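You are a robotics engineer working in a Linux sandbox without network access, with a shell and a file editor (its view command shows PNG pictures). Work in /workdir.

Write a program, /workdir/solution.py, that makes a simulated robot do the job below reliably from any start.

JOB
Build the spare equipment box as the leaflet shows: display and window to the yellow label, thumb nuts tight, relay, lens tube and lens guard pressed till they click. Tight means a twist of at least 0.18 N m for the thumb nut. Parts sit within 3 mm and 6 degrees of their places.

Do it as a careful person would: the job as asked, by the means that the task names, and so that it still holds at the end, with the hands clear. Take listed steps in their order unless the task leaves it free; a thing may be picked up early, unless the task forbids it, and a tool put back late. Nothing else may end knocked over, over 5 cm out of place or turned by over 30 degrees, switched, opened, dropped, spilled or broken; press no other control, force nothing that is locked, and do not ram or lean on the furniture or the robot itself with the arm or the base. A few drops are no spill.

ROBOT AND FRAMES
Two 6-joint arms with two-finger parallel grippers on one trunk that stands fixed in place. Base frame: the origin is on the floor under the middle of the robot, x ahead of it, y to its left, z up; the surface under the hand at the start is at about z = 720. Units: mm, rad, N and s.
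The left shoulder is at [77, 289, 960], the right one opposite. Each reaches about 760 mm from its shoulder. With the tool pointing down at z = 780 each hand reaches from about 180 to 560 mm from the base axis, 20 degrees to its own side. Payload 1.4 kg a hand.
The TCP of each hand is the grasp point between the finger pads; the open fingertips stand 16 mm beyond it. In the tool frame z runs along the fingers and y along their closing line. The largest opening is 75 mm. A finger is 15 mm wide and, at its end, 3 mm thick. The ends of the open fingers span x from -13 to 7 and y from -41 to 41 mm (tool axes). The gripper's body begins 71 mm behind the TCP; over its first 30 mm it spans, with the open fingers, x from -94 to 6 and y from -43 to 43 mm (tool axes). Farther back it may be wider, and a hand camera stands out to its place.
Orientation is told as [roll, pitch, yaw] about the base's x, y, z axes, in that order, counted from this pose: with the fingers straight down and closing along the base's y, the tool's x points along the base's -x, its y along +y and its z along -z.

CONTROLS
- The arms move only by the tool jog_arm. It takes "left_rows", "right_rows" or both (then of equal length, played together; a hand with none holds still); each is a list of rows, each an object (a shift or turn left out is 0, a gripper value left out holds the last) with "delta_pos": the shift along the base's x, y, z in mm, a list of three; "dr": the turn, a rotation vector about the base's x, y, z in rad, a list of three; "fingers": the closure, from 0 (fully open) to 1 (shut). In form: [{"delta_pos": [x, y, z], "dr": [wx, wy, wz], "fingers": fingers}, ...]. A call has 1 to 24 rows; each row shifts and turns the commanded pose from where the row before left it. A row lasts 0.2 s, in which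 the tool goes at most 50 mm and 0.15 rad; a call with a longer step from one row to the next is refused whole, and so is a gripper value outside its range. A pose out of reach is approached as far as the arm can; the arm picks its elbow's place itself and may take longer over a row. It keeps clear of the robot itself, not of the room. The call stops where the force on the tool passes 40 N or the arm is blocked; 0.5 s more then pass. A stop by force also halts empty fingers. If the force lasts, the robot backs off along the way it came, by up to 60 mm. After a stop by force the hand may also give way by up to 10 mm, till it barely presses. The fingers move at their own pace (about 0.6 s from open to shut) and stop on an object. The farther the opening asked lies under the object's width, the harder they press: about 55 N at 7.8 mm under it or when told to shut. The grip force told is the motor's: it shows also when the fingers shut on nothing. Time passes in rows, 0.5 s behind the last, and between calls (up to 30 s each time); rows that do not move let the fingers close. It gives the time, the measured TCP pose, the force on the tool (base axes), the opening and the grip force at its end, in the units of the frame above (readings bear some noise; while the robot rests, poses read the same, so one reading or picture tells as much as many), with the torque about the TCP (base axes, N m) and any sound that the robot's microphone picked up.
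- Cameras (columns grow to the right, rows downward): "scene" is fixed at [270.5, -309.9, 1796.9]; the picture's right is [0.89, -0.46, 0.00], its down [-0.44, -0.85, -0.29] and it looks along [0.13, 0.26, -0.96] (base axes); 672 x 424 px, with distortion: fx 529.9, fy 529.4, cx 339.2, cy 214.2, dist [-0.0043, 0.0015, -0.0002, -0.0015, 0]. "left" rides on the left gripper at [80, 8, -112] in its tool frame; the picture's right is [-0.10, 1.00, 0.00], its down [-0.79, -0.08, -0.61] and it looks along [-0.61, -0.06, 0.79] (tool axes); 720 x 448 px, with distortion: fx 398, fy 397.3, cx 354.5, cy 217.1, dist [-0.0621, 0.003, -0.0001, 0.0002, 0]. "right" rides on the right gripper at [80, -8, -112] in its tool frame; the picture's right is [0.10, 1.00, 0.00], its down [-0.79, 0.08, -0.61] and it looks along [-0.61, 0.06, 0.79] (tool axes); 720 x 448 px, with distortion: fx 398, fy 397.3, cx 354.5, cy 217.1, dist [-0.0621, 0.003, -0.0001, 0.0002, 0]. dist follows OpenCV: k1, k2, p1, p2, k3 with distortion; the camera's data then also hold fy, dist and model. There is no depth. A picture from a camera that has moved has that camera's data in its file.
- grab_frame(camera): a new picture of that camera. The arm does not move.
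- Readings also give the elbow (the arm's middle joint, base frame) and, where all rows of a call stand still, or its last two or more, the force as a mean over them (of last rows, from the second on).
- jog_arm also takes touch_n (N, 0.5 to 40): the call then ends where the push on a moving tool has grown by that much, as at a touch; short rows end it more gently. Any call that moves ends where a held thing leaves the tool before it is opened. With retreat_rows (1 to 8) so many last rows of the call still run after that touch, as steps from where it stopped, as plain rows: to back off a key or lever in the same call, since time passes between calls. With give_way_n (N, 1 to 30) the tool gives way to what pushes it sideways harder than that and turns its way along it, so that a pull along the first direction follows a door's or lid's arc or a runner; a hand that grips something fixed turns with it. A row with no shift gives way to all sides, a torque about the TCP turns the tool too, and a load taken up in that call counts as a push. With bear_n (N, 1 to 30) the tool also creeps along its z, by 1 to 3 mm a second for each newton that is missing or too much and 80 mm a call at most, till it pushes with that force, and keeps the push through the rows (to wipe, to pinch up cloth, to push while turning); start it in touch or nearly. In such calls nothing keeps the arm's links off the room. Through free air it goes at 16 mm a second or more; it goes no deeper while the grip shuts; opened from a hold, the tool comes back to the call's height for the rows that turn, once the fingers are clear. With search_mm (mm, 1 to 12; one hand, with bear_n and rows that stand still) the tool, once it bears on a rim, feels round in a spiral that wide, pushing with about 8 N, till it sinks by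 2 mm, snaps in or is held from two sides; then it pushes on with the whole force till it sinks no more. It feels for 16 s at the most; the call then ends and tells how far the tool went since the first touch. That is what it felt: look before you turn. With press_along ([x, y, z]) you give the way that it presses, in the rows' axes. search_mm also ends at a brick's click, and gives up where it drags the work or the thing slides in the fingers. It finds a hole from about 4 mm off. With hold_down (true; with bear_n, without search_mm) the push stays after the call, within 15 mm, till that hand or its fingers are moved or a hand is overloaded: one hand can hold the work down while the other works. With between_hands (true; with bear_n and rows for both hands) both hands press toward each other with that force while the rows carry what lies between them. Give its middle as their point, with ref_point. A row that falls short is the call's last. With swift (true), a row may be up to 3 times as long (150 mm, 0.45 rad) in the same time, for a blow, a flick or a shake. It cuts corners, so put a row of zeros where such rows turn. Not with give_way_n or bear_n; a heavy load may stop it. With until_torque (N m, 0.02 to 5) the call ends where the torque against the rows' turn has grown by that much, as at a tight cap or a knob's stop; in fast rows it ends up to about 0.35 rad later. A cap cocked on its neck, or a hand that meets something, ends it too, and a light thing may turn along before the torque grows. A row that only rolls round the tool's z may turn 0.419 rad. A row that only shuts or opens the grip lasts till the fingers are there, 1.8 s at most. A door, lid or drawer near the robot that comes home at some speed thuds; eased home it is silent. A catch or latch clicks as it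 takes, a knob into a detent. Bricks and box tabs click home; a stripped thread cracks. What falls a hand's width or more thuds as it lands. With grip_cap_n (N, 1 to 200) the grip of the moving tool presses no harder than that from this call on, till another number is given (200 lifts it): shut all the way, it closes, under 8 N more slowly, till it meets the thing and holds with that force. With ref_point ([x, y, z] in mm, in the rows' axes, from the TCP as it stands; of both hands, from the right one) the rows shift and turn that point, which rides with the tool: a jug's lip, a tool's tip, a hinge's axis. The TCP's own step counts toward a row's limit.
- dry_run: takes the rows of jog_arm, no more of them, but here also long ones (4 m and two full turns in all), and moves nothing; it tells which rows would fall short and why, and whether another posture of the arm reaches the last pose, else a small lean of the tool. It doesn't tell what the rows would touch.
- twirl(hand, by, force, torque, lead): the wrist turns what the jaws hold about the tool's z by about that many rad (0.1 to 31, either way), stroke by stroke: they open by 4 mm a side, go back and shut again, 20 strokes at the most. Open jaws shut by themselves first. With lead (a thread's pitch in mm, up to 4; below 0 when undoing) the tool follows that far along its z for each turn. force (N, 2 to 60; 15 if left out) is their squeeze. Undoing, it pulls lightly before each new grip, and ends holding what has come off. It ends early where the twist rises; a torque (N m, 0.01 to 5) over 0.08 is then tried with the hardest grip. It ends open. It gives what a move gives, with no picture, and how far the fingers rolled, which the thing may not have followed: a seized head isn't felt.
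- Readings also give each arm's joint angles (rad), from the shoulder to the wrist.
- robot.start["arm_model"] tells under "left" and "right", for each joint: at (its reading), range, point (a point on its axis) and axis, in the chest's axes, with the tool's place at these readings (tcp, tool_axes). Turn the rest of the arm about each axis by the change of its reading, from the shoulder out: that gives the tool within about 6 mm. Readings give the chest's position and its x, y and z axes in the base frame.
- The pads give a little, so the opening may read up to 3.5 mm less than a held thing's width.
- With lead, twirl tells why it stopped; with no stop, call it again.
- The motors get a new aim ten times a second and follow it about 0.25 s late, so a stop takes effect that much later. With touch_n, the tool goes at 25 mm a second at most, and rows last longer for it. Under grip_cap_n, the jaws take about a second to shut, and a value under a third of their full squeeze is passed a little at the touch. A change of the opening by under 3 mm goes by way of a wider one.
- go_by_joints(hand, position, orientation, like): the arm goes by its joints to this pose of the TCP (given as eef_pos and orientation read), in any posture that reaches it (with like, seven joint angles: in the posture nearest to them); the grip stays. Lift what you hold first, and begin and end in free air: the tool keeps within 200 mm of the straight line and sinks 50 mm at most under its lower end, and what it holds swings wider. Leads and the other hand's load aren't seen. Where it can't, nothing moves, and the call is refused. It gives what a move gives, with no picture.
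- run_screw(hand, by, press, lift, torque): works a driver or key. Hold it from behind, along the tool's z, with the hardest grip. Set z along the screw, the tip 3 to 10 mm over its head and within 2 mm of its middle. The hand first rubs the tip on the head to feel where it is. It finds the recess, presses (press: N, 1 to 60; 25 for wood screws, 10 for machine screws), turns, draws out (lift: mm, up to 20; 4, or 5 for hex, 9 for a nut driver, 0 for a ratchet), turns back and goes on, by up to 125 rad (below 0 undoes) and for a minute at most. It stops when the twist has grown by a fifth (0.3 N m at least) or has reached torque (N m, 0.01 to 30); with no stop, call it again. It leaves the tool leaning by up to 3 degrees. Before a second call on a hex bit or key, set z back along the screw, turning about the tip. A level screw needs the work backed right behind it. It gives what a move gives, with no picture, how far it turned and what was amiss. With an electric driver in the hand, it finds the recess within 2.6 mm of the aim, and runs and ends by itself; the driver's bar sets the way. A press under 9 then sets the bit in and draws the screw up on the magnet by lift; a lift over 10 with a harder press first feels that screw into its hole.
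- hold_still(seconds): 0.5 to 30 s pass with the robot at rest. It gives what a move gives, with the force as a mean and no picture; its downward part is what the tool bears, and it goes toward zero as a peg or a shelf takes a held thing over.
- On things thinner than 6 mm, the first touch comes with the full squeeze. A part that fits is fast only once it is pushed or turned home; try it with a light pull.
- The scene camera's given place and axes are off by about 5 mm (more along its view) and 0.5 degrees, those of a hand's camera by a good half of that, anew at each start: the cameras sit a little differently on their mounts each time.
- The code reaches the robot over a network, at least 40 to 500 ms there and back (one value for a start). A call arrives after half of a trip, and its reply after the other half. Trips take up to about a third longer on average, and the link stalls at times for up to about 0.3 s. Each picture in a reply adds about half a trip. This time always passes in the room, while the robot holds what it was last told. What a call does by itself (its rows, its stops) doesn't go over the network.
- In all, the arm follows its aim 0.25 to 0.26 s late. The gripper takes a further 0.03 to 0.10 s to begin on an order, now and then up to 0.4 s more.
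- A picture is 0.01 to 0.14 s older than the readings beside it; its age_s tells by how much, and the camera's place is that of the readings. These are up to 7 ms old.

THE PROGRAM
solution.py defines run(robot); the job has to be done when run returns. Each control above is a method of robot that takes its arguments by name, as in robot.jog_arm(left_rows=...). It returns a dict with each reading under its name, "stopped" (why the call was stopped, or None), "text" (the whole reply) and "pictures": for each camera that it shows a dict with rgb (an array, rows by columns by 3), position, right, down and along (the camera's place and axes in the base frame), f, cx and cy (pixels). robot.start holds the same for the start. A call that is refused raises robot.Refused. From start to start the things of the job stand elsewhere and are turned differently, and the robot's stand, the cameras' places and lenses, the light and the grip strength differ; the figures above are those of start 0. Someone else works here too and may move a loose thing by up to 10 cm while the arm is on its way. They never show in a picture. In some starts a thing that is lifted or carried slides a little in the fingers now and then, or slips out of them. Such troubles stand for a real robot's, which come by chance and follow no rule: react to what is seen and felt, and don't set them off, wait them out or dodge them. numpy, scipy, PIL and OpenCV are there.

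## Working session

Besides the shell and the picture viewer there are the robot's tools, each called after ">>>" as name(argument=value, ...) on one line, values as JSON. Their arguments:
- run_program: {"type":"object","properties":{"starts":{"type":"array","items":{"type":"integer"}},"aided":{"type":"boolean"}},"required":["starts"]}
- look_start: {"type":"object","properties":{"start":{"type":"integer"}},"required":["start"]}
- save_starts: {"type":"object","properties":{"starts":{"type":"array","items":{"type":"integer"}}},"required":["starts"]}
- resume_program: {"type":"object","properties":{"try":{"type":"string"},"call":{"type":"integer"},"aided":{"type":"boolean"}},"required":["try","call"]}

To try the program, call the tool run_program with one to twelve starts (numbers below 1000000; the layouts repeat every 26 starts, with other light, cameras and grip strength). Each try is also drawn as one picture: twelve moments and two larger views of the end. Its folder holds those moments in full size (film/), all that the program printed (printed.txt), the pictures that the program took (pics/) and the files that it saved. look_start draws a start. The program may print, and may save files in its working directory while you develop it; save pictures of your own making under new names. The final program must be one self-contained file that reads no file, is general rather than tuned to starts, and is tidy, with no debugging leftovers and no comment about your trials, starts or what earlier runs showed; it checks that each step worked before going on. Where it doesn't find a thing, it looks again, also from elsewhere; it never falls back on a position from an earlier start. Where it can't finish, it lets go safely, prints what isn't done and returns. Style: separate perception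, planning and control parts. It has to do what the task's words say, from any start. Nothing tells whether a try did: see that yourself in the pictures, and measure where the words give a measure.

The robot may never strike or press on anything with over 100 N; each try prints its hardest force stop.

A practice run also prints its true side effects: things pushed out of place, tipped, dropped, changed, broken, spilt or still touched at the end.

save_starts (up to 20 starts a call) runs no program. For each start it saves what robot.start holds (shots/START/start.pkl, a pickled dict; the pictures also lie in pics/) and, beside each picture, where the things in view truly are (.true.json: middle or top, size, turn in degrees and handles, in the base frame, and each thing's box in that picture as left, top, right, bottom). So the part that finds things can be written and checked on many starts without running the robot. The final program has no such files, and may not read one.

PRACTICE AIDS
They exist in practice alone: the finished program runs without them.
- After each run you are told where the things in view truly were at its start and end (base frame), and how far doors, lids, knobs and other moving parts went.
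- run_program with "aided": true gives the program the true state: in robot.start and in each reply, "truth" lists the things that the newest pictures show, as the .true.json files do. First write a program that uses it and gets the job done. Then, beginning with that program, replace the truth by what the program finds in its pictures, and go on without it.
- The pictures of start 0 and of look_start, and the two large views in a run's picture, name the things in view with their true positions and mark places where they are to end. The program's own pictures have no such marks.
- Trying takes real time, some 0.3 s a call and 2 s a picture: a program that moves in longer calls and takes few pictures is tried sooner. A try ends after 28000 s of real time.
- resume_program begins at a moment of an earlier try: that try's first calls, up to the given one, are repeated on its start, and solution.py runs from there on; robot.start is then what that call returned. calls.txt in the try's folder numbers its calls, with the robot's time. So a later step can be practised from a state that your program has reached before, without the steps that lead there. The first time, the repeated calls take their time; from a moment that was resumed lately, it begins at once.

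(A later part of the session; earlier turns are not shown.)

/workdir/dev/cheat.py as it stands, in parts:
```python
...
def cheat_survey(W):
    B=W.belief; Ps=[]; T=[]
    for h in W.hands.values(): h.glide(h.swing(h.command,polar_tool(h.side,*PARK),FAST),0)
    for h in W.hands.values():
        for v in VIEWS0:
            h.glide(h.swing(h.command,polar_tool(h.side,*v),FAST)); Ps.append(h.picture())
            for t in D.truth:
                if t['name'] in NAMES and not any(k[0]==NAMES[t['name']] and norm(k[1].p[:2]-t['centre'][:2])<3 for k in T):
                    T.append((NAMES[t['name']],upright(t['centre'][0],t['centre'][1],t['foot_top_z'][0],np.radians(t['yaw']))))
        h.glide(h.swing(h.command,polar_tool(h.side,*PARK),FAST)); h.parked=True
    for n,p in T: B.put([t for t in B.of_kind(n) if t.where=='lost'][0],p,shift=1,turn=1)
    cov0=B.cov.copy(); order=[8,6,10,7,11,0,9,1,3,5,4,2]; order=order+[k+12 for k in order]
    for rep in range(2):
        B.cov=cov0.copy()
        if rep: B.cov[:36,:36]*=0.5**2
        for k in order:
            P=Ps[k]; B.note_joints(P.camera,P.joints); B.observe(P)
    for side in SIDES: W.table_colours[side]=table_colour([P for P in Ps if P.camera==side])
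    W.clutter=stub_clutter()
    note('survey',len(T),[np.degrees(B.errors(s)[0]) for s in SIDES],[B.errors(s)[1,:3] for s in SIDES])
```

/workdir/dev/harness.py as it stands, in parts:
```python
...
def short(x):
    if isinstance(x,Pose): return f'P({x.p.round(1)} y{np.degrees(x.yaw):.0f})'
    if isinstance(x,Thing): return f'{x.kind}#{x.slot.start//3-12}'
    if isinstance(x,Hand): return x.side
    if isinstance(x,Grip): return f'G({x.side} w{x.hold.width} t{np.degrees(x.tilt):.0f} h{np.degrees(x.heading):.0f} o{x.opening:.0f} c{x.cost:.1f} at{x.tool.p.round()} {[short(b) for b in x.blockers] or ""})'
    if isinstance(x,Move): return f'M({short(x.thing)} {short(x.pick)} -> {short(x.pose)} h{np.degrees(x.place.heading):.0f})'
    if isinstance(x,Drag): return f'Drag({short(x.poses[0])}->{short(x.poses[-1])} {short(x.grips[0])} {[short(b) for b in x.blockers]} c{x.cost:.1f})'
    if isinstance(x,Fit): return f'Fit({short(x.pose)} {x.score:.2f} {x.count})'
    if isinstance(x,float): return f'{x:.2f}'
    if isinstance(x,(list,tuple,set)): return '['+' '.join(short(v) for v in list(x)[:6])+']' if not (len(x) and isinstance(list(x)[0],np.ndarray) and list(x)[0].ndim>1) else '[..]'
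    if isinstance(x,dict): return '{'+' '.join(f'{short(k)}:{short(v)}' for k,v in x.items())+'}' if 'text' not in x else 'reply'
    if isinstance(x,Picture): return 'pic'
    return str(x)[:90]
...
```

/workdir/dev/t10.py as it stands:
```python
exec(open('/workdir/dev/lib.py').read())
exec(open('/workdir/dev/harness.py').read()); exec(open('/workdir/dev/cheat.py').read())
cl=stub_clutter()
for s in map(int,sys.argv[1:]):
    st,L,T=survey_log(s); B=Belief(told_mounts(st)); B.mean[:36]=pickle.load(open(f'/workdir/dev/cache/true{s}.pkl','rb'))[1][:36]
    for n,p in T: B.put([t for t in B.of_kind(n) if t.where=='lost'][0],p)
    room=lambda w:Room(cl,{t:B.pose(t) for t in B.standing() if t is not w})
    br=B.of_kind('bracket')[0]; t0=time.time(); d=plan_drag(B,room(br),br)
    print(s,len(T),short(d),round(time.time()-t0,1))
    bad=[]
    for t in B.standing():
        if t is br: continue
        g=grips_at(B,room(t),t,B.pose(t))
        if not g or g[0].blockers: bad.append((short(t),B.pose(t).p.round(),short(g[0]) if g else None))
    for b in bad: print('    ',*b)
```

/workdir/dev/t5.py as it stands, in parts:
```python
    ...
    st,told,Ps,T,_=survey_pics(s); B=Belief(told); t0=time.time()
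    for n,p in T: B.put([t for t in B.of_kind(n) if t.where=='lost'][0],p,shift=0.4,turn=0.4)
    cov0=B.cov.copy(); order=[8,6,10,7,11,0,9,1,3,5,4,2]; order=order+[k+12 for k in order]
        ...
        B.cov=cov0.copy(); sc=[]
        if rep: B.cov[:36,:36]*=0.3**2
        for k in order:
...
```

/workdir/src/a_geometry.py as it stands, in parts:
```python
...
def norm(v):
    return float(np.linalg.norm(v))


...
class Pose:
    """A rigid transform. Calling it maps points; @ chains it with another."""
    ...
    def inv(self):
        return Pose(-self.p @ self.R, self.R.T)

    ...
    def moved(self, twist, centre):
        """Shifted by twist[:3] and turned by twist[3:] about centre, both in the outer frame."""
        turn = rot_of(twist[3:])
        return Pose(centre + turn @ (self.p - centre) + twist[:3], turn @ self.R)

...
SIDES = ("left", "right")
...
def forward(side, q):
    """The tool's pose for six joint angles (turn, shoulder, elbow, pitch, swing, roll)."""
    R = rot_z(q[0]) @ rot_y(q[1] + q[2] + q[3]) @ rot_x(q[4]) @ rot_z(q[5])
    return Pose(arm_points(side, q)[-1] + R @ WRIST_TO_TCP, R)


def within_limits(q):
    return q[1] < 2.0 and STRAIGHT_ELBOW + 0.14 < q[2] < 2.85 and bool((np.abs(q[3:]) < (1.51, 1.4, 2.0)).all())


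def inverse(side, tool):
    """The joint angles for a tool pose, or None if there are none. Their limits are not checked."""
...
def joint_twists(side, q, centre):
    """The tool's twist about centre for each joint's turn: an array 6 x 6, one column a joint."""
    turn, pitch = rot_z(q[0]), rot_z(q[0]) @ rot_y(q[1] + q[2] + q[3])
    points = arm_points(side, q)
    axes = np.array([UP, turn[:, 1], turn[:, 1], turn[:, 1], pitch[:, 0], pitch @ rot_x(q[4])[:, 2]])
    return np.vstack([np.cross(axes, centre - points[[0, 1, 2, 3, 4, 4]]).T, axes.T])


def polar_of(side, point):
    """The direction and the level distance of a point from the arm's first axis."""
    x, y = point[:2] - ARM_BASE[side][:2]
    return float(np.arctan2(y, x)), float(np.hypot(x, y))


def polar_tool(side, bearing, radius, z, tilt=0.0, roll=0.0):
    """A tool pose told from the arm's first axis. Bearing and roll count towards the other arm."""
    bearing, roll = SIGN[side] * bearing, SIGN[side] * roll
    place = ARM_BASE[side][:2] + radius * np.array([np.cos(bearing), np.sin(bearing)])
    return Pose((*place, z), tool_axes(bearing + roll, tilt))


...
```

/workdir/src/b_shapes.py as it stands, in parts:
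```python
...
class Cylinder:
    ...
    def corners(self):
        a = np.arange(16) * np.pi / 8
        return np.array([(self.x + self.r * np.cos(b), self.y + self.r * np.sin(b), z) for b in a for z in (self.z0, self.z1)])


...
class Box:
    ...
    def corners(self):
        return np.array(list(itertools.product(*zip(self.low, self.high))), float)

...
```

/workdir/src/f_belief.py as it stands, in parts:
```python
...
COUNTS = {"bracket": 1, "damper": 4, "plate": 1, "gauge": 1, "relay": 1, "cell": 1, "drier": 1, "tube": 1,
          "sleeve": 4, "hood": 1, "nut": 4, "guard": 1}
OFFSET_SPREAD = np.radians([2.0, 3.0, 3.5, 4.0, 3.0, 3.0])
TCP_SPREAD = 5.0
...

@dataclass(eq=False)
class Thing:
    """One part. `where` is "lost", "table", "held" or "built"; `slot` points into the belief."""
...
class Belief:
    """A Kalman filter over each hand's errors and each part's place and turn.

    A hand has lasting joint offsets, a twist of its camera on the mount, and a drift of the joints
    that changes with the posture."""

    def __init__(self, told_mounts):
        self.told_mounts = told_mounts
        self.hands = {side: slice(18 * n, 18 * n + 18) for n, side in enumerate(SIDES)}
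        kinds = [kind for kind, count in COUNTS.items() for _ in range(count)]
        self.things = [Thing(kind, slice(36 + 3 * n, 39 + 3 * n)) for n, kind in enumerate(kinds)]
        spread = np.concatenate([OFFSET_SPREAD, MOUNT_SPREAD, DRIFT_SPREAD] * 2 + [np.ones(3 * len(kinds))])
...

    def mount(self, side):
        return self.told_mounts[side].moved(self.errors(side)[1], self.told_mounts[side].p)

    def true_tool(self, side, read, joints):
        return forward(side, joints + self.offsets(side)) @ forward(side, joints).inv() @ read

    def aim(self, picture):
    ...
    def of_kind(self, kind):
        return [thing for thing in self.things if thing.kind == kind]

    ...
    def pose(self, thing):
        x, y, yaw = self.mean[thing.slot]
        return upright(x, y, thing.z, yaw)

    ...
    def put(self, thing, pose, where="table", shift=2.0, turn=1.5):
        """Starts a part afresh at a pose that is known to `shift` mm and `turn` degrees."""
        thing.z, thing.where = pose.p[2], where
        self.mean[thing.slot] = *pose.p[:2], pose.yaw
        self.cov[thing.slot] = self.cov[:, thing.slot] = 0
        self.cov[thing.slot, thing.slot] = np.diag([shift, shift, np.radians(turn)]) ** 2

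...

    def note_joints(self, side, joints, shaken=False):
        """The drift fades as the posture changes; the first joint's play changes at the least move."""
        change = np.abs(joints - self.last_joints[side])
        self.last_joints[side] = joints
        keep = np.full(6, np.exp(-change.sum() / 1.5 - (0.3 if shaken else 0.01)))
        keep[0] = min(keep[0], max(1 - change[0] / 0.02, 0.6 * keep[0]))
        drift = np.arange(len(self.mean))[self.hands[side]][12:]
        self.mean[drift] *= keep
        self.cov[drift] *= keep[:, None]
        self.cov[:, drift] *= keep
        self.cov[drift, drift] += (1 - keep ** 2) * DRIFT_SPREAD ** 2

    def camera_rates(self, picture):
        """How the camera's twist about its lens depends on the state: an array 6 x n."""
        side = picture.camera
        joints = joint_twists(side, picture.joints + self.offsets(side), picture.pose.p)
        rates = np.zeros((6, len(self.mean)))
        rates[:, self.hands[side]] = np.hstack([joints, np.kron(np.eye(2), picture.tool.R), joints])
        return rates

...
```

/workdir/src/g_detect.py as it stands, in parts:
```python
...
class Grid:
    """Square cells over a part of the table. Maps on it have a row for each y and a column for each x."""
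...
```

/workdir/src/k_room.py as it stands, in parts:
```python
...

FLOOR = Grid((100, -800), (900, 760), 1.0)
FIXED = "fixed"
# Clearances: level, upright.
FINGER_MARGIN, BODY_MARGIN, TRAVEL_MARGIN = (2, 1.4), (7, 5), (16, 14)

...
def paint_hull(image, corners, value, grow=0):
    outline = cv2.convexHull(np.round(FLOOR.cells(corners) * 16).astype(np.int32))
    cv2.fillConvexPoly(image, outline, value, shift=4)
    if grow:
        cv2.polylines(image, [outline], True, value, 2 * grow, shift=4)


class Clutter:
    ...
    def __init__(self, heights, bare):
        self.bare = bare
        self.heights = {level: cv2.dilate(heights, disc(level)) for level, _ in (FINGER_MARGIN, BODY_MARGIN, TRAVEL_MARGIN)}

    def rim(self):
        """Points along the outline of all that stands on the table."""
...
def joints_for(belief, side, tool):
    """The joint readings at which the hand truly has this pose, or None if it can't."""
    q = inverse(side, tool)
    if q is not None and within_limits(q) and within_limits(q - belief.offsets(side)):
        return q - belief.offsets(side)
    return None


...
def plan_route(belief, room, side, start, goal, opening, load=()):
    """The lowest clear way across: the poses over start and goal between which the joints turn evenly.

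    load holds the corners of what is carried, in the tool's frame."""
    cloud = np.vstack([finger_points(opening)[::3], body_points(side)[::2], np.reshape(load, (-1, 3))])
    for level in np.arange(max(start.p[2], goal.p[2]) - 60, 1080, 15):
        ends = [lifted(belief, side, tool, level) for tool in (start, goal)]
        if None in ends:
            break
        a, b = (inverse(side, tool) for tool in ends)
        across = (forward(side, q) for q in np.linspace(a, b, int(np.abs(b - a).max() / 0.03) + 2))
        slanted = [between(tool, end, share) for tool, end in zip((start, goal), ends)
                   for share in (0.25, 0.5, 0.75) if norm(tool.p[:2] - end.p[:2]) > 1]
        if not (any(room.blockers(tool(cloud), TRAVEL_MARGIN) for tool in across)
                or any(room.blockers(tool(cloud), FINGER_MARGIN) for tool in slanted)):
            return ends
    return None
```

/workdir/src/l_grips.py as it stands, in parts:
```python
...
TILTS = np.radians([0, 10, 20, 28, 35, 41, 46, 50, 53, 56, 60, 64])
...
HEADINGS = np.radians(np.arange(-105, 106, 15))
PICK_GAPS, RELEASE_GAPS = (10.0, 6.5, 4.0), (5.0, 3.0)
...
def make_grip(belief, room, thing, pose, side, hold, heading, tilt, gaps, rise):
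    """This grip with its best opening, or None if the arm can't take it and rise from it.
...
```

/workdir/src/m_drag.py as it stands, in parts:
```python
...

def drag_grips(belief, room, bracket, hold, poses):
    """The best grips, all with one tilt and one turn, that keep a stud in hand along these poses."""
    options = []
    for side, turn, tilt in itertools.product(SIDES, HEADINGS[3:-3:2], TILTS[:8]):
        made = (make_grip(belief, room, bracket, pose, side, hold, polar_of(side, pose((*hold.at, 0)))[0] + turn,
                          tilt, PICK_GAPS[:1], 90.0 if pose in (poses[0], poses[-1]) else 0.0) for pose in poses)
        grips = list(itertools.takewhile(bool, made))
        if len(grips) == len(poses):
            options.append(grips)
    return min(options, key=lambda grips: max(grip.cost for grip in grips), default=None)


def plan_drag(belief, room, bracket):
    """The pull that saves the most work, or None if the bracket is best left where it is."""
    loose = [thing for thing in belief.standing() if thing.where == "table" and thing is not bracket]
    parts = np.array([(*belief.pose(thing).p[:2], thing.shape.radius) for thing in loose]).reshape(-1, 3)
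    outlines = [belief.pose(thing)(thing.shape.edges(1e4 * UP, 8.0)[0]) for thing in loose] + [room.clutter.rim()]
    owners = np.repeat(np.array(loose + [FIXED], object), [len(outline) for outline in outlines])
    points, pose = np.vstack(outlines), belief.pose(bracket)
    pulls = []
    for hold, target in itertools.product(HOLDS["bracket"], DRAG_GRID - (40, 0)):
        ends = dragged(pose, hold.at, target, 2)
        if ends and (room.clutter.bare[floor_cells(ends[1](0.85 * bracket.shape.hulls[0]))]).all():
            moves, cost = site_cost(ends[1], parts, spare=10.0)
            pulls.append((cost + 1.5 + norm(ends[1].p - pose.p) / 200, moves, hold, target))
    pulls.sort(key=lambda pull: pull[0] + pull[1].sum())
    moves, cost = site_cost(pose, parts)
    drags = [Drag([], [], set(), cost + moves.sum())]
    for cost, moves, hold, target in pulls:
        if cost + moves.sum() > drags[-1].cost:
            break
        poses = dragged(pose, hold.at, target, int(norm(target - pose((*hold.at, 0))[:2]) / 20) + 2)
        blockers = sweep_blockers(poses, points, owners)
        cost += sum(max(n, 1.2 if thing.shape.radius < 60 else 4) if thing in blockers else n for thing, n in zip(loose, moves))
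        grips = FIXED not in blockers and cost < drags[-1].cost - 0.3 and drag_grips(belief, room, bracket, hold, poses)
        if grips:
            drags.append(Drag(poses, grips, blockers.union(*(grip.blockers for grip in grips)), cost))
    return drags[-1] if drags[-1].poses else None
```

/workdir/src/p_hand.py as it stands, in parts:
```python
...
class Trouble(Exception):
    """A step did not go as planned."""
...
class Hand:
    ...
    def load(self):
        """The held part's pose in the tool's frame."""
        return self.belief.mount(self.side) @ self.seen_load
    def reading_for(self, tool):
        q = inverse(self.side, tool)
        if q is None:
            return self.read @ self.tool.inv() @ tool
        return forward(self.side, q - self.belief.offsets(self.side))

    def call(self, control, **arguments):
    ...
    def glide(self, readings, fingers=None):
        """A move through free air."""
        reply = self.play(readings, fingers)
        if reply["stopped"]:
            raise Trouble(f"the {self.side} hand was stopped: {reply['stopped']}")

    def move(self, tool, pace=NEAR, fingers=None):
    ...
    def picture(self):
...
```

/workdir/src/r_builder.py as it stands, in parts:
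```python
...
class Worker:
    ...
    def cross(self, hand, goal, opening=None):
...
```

```bash
cd /workdir && python - <<'E'
def sub(f,a,b):
    s=open(f).read(); assert s.count(a)==1,(f,a); open(f,'w').write(s.replace(a,b))
f='src/f_belief.py'; s=open(f).read()
a=s.index('OFFSET_SPREAD ='); b=s.index('@dataclass(eq=False)')
s=s[:a]+'''# How the joints give under the arm's weight: the turn at a middle posture, and its change with the posture.
SAG, SAG_POSTURE = np.radians([0, 0.58, -0.27, 1.15, 0, 0]), np.array([0, 0.8, 1.1, 1.0, 0, 0])
SAG_RATE = np.array([0, 0.0042, -0.0033, -0.0088, -0.0125, 0])
# The readings are zeroed near this tool pose; that shifts and tips each arm's frame.
ZEROED_AT, FRAME_TWIST = (0.0, 390.0, 780.0), np.array([4.5, 0, 0.6, 0, -0.0143, 0])
OFFSET_SPREAD = np.radians([0.5, 0.45, 0.35, 2.2, 1.7, 2.2])
MOUNT_SPREAD = np.array([2.5, 2.0, 2.5, 0.004, 0.004, 0.007])
DRIFT_SPREAD = np.radians([0.13, 0.07, 0.1, 0.15, 0.12, 0.1])
FRAME_SPREAD = np.array([1.3, 1.3, 1.2, 0.003, 0.006, 0.001])


'''+s[b:]
a=s.index('    A hand has lasting'); b=s.index('    def mount(')
s=s[:a]+'''    A hand has lasting joint offsets, a twist of its camera on the mount, a drift of the joints that
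    changes with the posture, and a twist of the whole arm's frame."""

    def __init__(self, told_mounts):
        self.told_mounts = told_mounts
        self.hands = {side: slice(24 * n, 24 * n + 24) for n, side in enumerate(SIDES)}
        kinds = [kind for kind, count in COUNTS.items() for _ in range(count)]
        self.things = [Thing(kind, slice(48 + 3 * n, 51 + 3 * n)) for n, kind in enumerate(kinds)]
        spread = np.concatenate([OFFSET_SPREAD, MOUNT_SPREAD, DRIFT_SPREAD, FRAME_SPREAD] * 2 + [np.ones(3 * len(kinds))])
        self.mean, root = 0 * spread, np.diag(spread)
        self.last_joints = {side: np.zeros(6) for side in SIDES}
        self.zeroed = {side: polar_tool(side, *ZEROED_AT) for side in SIDES}
        for side, tool in self.zeroed.items():
            hand = self.hands[side]
            root[hand, hand][18:21, :6] = -joint_twists(side, inverse(side, tool), tool.p)[:3] * OFFSET_SPREAD
        self.cov = root @ root.T

    def errors(self, side):
        """The hand's joint offsets, mount twist, drift and frame twist."""
        return self.mean[self.hands[side]].reshape(4, 6)

    def offsets(self, side, joints):
        return SAG + SAG_RATE * (joints - SAG_POSTURE) + self.errors(side)[0] + self.errors(side)[2]

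    def frame(self, side):
        return Pose().moved(FRAME_TWIST + self.errors(side)[3], self.zeroed[side].p)

'''+s[b:]
open(f,'w').write(s)
sub(f,'''        return forward(side, joints + self.offsets(side)) @ forward(side, joints).inv() @ read
''','''        return self.frame(side) @ forward(side, joints + self.offsets(side, joints)) @ forward(side, joints).inv() @ read

    def joints_at(self, side, tool):
        """The true joint angles and their readings when the hand truly has this pose, or None."""
        q = inverse(side, self.frame(side).inv() @ tool)
        return None if q is None else (q, q - self.offsets(side, q - self.offsets(side, q)))
''')
sub(f,'[self.hands[side]][12:]','[self.hands[side]][12:18]')
sub(f,'''        joints = joint_twists(side, picture.joints + self.offsets(side), picture.pose.p)
        rates = np.zeros((6, len(self.mean)))
        rates[:, self.hands[side]] = np.hstack([joints, np.kron(np.eye(2), picture.tool.R), joints])
''','''        joints = joint_twists(side, picture.joints + self.offsets(side, picture.joints), picture.pose.p)
        frame, rates = np.eye(6), np.zeros((6, len(self.mean)))
        frame[:3, 3:] = np.cross(np.eye(3), picture.pose.p - self.zeroed[side].p).T
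        rates[:, self.hands[side]] = np.hstack([joints, np.kron(np.eye(2), picture.tool.R), joints, frame])
''')
sub(f,'''    def camera_rates(''','''    def shake(self, side, times):
        """Allows that the hand lies farther from where it is believed than it mostly does."""
        drift = np.arange(len(self.mean))[self.hands[side]][12:18]
        self.cov[drift, drift] += (times * DRIFT_SPREAD) ** 2

    def camera_rates(''')
sub(f,'def note_joints(self, side, joints, shaken=False):','def note_joints(self, side, joints):')
sub(f,'(0.3 if shaken else 0.01)','0.02')
f='src/k_room.py'
sub(f,'''    q = inverse(side, tool)
    if q is not None and within_limits(q) and within_limits(q - belief.offsets(side)):
        return q - belief.offsets(side)
    return None
''','''    found = belief.joints_at(side, tool)
    return found[1] if found and all(map(within_limits, found)) else None
''')
sub(f,'''        a, b = (inverse(side, tool) for tool in ends)
        across = (forward(side, q) for q''','''        a, b = (belief.joints_at(side, tool)[0] for tool in ends)
        across = (belief.frame(side) @ forward(side, q) for q''')
sub(f,'FLOOR = Grid((100, -800)','FLOOR = Grid((20, -800)')
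sub(f,'''FIXED = "fixed"
''','''FIXED = "fixed"
ROBOT_BODY = [Box((-100, -425, 0), (170, 425, 155)), Cylinder(70, 0, 300, 60, 300), Cylinder(70, 0, 300, 60, -300)]
''')
sub(f,'''        self.bare = bare
''','''        self.bare = bare
        for solid in ROBOT_BODY:
            paint_hull(heights, solid.corners(), solid.corners()[:, 2].max())
''')
sub('src/p_hand.py','''        q = inverse(self.side, tool)
        if q is None:
            return self.read @ self.tool.inv() @ tool
        return forward(self.side, q - self.belief.offsets(self.side))
''','''        found = self.belief.joints_at(self.side, tool)
        return forward(self.side, found[1]) if found else self.read @ self.tool.inv() @ tool
''')
sub('src/p_hand.py','''        if reply["stopped"]:
            raise Trouble(f"the {self.side} hand was stopped: {reply['stopped']}")
''','''        if reply["stopped"] or norm(self.read.p - readings[-1].p) > 25:
            raise Trouble(f"the {self.side} hand did not get to its place: {reply['stopped'] or 'out of reach'}")
''')
f='src/m_drag.py'; s=open(f).read()
a=s.index('def drag_grips'); b=s.index('def plan_drag')
s=s[:a]+'''def drag_grips(belief, room, bracket, hold, poses):
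    """The best grips, all with one tilt, that keep a stud in hand along these poses."""
    def grip(side, tilt, pose, turn, rise=90.0):
        heading = polar_of(side, pose((*hold.at, 0)))[0] + turn
        return make_grip(belief, room, bracket, pose, side, hold, heading, tilt, PICK_GAPS[:1], rise)

    def best_turn(side, tilt, pose):
        grips = {turn: grip(side, tilt, pose, turn) for turn in HEADINGS[2:-2]}
        return min((turn for turn in grips if grips[turn]), key=lambda turn: grips[turn].cost, default=None)

    for tilt, side in itertools.product(TILTS[:8], sorted(SIDES, key=lambda side: polar_of(side, poses[0].p)[1])):
        first = best_turn(side, tilt, poses[0])
        last = None if first is None else best_turn(side, tilt, poses[-1])
        if last is not None:
            grips = [grip(side, tilt, pose, turn, 0.0) for pose, turn in zip(poses, np.linspace(first, last, len(poses)))]
            if all(grips) and grips[0].cost < 3 * tilt + 1.5 + 10 * len(grips[0].blockers):
                return grips
    return None


'''+s[b:]
open(f,'w').write(s)
sub('dev/harness.py','x.slot.start//3-12','x.slot.start//3-16')
sub('dev/cheat.py','B.cov[:36,:36]*=0.5**2','B.cov[:48,:48]*=0.5**2')
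sub('dev/t5.py','B.cov[:36,:36]*=0.3**2','B.cov[:48,:48]*=0.5**2')
sub('dev/t10.py','B.mean[:36]=pickle.load(open(f\'/workdir/dev/cache/true{s}.pkl\',\'rb\'))[1][:36]','B.mean[:48]=pickle.load(open(f\'/workdir/dev/cache/true{s}.pkl\',\'rb\'))[1][:48]')
sub('dev/t5.py',"for n,p in T: B.put([t for t in B.of_kind(n) if t.where=='lost'][0],p,shift=0.4,turn=0.4)","for n,p in T:\n        for t in [t for t in B.of_kind(n) if t.where=='lost'][:1]: B.put(t,p,shift=0.4,turn=0.4)")
E
(python dev/t5.py $(seq 26 38) > /tmp/a.txt &  python dev/t5.py $(seq 39 51) > /tmp/b.txt; wait); cat /tmp/a.txt /tmp/b.txt | cut -c1-190 | sed 's/array//g'
```

```text
26 13 71 66 72 73 67 70 66 62 81 72 0 76 80 73 74 72 82 74 76 74 71 68 54 73 [([ 1.1, -0. ,  0. ,  0.1,  3.3, -1.7]), ([ 0.3,  0.1,  0.1,  0.7,  1.2, -4.2])] [([ 0.5,  4.3, -4
27 12 73 72 82 77 70 75 65 72 84 73 90 78 84 81 78 76 86 81 82 84 71 66 0 76 [([ 0.5, -0.2,  0.2, -0.7,  1.7,  1. ]), ([-0.3,  0.4, -0.1, -1.1, -1. ,  2.9])] [([ 2.3, -0.1, -2
28 10 77 74 81 78 75 76 68 79 84 65 0 84 77 74 71 72 78 74 76 74 60 69 81 62 [([-0.8,  0. ,  0.2, -4.8, -3.8,  1.5]), ([ 0.4, -0.3,  0.2,  4.4,  1.1,  1.1])] [([-1.3, -0.7,  0
29 10 72 66 77 71 62 73 62 69 71 66 89 75 83 84 81 79 90 79 84 86 72 76 81 74 [([ 0.4, -0.2, -0.2, -0.1,  1.2, -3. ]), ([ 0.6, -0.1,  0.1,  1.3,  1.5, -0.3])] [([ 0.5, -1.5,  
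30 11 71 77 79 79 60 81 62 67 91 83 0 92 82 80 77 79 85 84 82 80 76 80 57 80 [([ 0.6, -0.4, -0.1,  1.3,  2.3, -3.4]), ([ 0.2,  0.2, -0.2, -0.7,  0.7, -5.2])] [([-3.3,  0.2,  3
31 11 76 72 78 78 71 78 66 69 89 80 0 89 83 77 77 83 88 82 78 81 69 73 67 74 [([-0. ,  0.2,  0.1, -0. , -0.2, -0.8]), ([-0.2, -0. ,  0.1,  2. , -0.6, -0.4])] [([-1. ,  1.7, -2
32 12 75 75 80 79 66 80 64 70 94 82 0 82 81 78 78 85 85 81 83 81 71 72 53 71 [([ 0. , -0.1,  0. , -0.7,  0. , -0.1]), ([ 0.2, -0.1,  0.2,  0.4,  1.4,  0.8])] [([ 2.4, -3. ,  0
33 9 82 79 86 83 73 82 76 74 81 81 83 84 84 79 83 78 90 81 84 87 73 74 67 74 [([-0.1,  0. , -0.1, -0.2, -0.2, -2.3]), ([-0.1,  0.7,  0. ,  1.5, -0.6,  4.1])] [([ 0.5,  0.4, -3
34 9 76 72 81 82 71 76 71 71 77 85 0 75 84 81 83 80 86 85 84 86 71 65 74 76 [([ 0.7, -0.3,  0.1,  2.9,  2.4, -0.1]), ([-0.8, -0.1, -0. , -2.3, -2.6,  0.8])] [([ 0.4, -2.2,  3.
35 10 67 68 74 65 58 69 60 62 0 63 0 0 83 83 78 78 91 80 82 83 84 81 71 75 [([-0.1, -0.3,  0. , -3.3, -0.3, -1.8]), ([ 0.1, -0.3,  0.1,  2. ,  0.9, -0.5])] [([ 0.7, -0.6, -2.2
36 9 73 75 79 79 69 78 64 71 79 78 73 77 78 76 79 72 81 78 78 77 69 84 0 59 [([ 1. ,  0. ,  0.3,  0.2,  2.9, -1.5]), ([-0.5,  0.4,  0.2, -1.1, -2. ,  0.8])] [([-0.3,  1.4,  0.
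37 10 69 67 78 77 62 72 59 67 76 74 61 72 81 78 77 79 81 80 80 79 71 71 79 71 [([ 0.1, -0.5,  0.2,  1.2, -0.2,  2. ]), ([-0.5,  0.2,  0.3,  3. , -1.8,  2. ])] [([ 2.8,  0.5, -
38 8 74 71 78 73 67 72 61 70 79 71 77 79 82 79 75 80 89 80 80 80 74 81 0 72 [([-0.2,  0.3,  0.2, -2.6, -1.6,  1.8]), ([-0.4,  0.2,  0.1, -1.7, -1.1,  0.8])] [([-1.6, -1.3,  0.
39 12 70 65 73 71 63 69 56 66 77 69 0 71 84 83 80 81 93 85 83 87 67 77 67 77 [([ 0.3, -0.4,  0.1,  2.5,  1.3,  2.4]), ([-0. ,  0.1, -0.2, -1.5, -0.3, -1.9])] [([ 1.3,  3.9, -1
40 11 75 76 79 81 67 77 65 75 86 73 0 84 81 80 78 79 87 81 81 84 71 69 0 71 [([ 0.1, -0.7,  0. , -6.4,  0.1, -0.8]), ([ 0.6, -0.2,  0. ,  0.3,  2.2,  1.5])] [([ 2.8,  0.4, -1.
41 10 70 72 78 75 64 76 64 68 0 77 0 0 82 77 80 78 87 83 82 82 71 72 59 77 [([0.2, 0.7, 0. , 0.4, 0.6, 2. ]), ([ 0.4,  0.2, -0. ,  1.6,  1.5, -0.7])] [([-0.6,  2.7, -1.2]), ar
42 9 78 74 82 81 71 79 67 76 80 77 0 83 82 80 78 85 88 80 85 80 64 83 0 73 [([ 0.4, -0. , -0. ,  1. ,  1.4,  2.2]), ([-0.2,  0.2, -0. , -2.8, -0.9,  2.7])] [([-0.5, -2. ,  0.3
43 11 82 79 83 83 80 82 80 79 97 88 0 86 83 82 80 83 90 84 83 80 79 79 68 81 [([ 0.4, -0.1,  0.2, -1.6,  1.2,  2.5]), ([ 0. , -0.1, -0.1, -2.4, -0.1,  0.1])] [([ 3. ,  0.3, -1
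44 12 73 72 79 75 66 76 62 72 76 70 58 78 87 78 79 85 89 86 85 84 67 85 76 70 [([ 0. , -0.4,  0.2,  3.8,  0.6, -0.7]), ([ 0.8, -0.3,  0.1,  0.4,  2.3,  0.9])] [([ 2.6, -0.8, -
45 12 76 77 82 83 68 81 69 69 92 81 0 88 77 71 69 75 85 73 80 71 64 72 60 66 [([ 0.5,  0.1, -0. ,  0.3,  1.9,  0.1]), ([-0.4, -0.1,  0.2,  0.9, -1.1, -4.2])] [([ 1.6,  0.7, -2
46 9 74 78 81 74 68 81 65 70 96 77 0 87 82 75 70 84 83 77 80 79 71 66 52 72 [([ 0.4, -0.1,  0.2,  1.1,  1.6,  1.5]), ([0.6, 0.2, 0. , 0.8, 2.2, 1. ])] [([-0. , -0.7,  1.1]), a
47 8 73 75 80 78 65 80 67 69 90 80 0 91 80 79 77 83 89 84 81 79 74 78 66 81 [([ 0.4,  0.2,  0. , -0.7,  1.3,  1.1]), ([ 0.1,  0.1,  0.1,  0.3,  0.3, -1.4])] [([-4.7, -1.4,  2.
48 10 78 72 82 75 71 78 68 74 79 78 0 81 83 75 77 74 84 83 80 77 67 66 58 68 [([-0.1, -0.3,  0. ,  1.7, -0.1,  3.7]), ([-0.3, -0.2,  0.1,  1.6, -1.1, -0.1])] [([-1.6, -1.6, -0
49 9 77 73 78 77 70 77 66 75 80 71 79 85 79 79 75 81 83 82 80 84 67 77 55 79 [([-0.4,  0.2, -0.1, -1.5, -1.7,  1. ]), ([-0.2,  0.8,  0.1, -0.3, -1.2,  2. ])] [([ 1.5, -1.1,  0
50 8 80 79 86 79 71 81 71 78 84 84 84 84 85 77 81 81 87 83 85 82 65 58 54 66 [([-0.3,  0.5, -0.1,  0.7, -1.9,  3.1]), ([-0.1,  0. , -0. , -1.8, -0. ,  2.6])] [([-0.9,  1.9,  2
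51 10 80 78 85 84 71 81 61 76 81 82 88 82 83 82 78 77 87 83 83 84 69 60 0 74 [([ 0.1, -0.7,  0.1, -2.2,  0.2,  1.5]), ([-0.2, -0.2,  0.1,  0.3, -0.4,  0.1])] [([ 5.6,  0.1, -5
```

```bash
cd /workdir; ls; wc -l src/*.py dev/*.py
```

```text
dev
pics
runs
shots
solution.py
src
start0
view
   186 src/a_geometry.py
   162 src/b_shapes.py
    45 src/c_parts.py
    62 src/d_view.py
   200 src/e_fit.py
   195 src/f_belief.py
   192 src/g_detect.py
   151 src/k_room.py
   164 src/l_grips.py
   104 src/m_drag.py
   116 src/p_hand.py
   148 src/r_builder.py
    73 dev/base0.py
    26 dev/cheat.py
    77 dev/dims.py
    35 dev/e1.py
    13 dev/e2.py
    86 dev/harness.py
    16 dev/k0.py
    19 dev/k1.py
    56 dev/k2.py
    23 dev/k3.py
    10 dev/k4.py
    57 dev/k5.py
    10 dev/k6.py
     9 dev/k7.py
    25 dev/kin.py
    38 dev/kin2.py
    14 dev/lay.py
    30 dev/lay2.py
     7 dev/lib.py
     7 dev/make.py
    12 dev/mont.py
    28 dev/survey0.py
    22 dev/t1.py
    15 dev/t10.py
    11 dev/t2.py
    11 dev/t3.py
    14 dev/t4.py
    16 dev/t5.py
    30 dev/t6.py
    20 dev/t7.py
    12 dev/t8.py
    10 dev/t9.py
    66 dev/util.py
  2623 total
```

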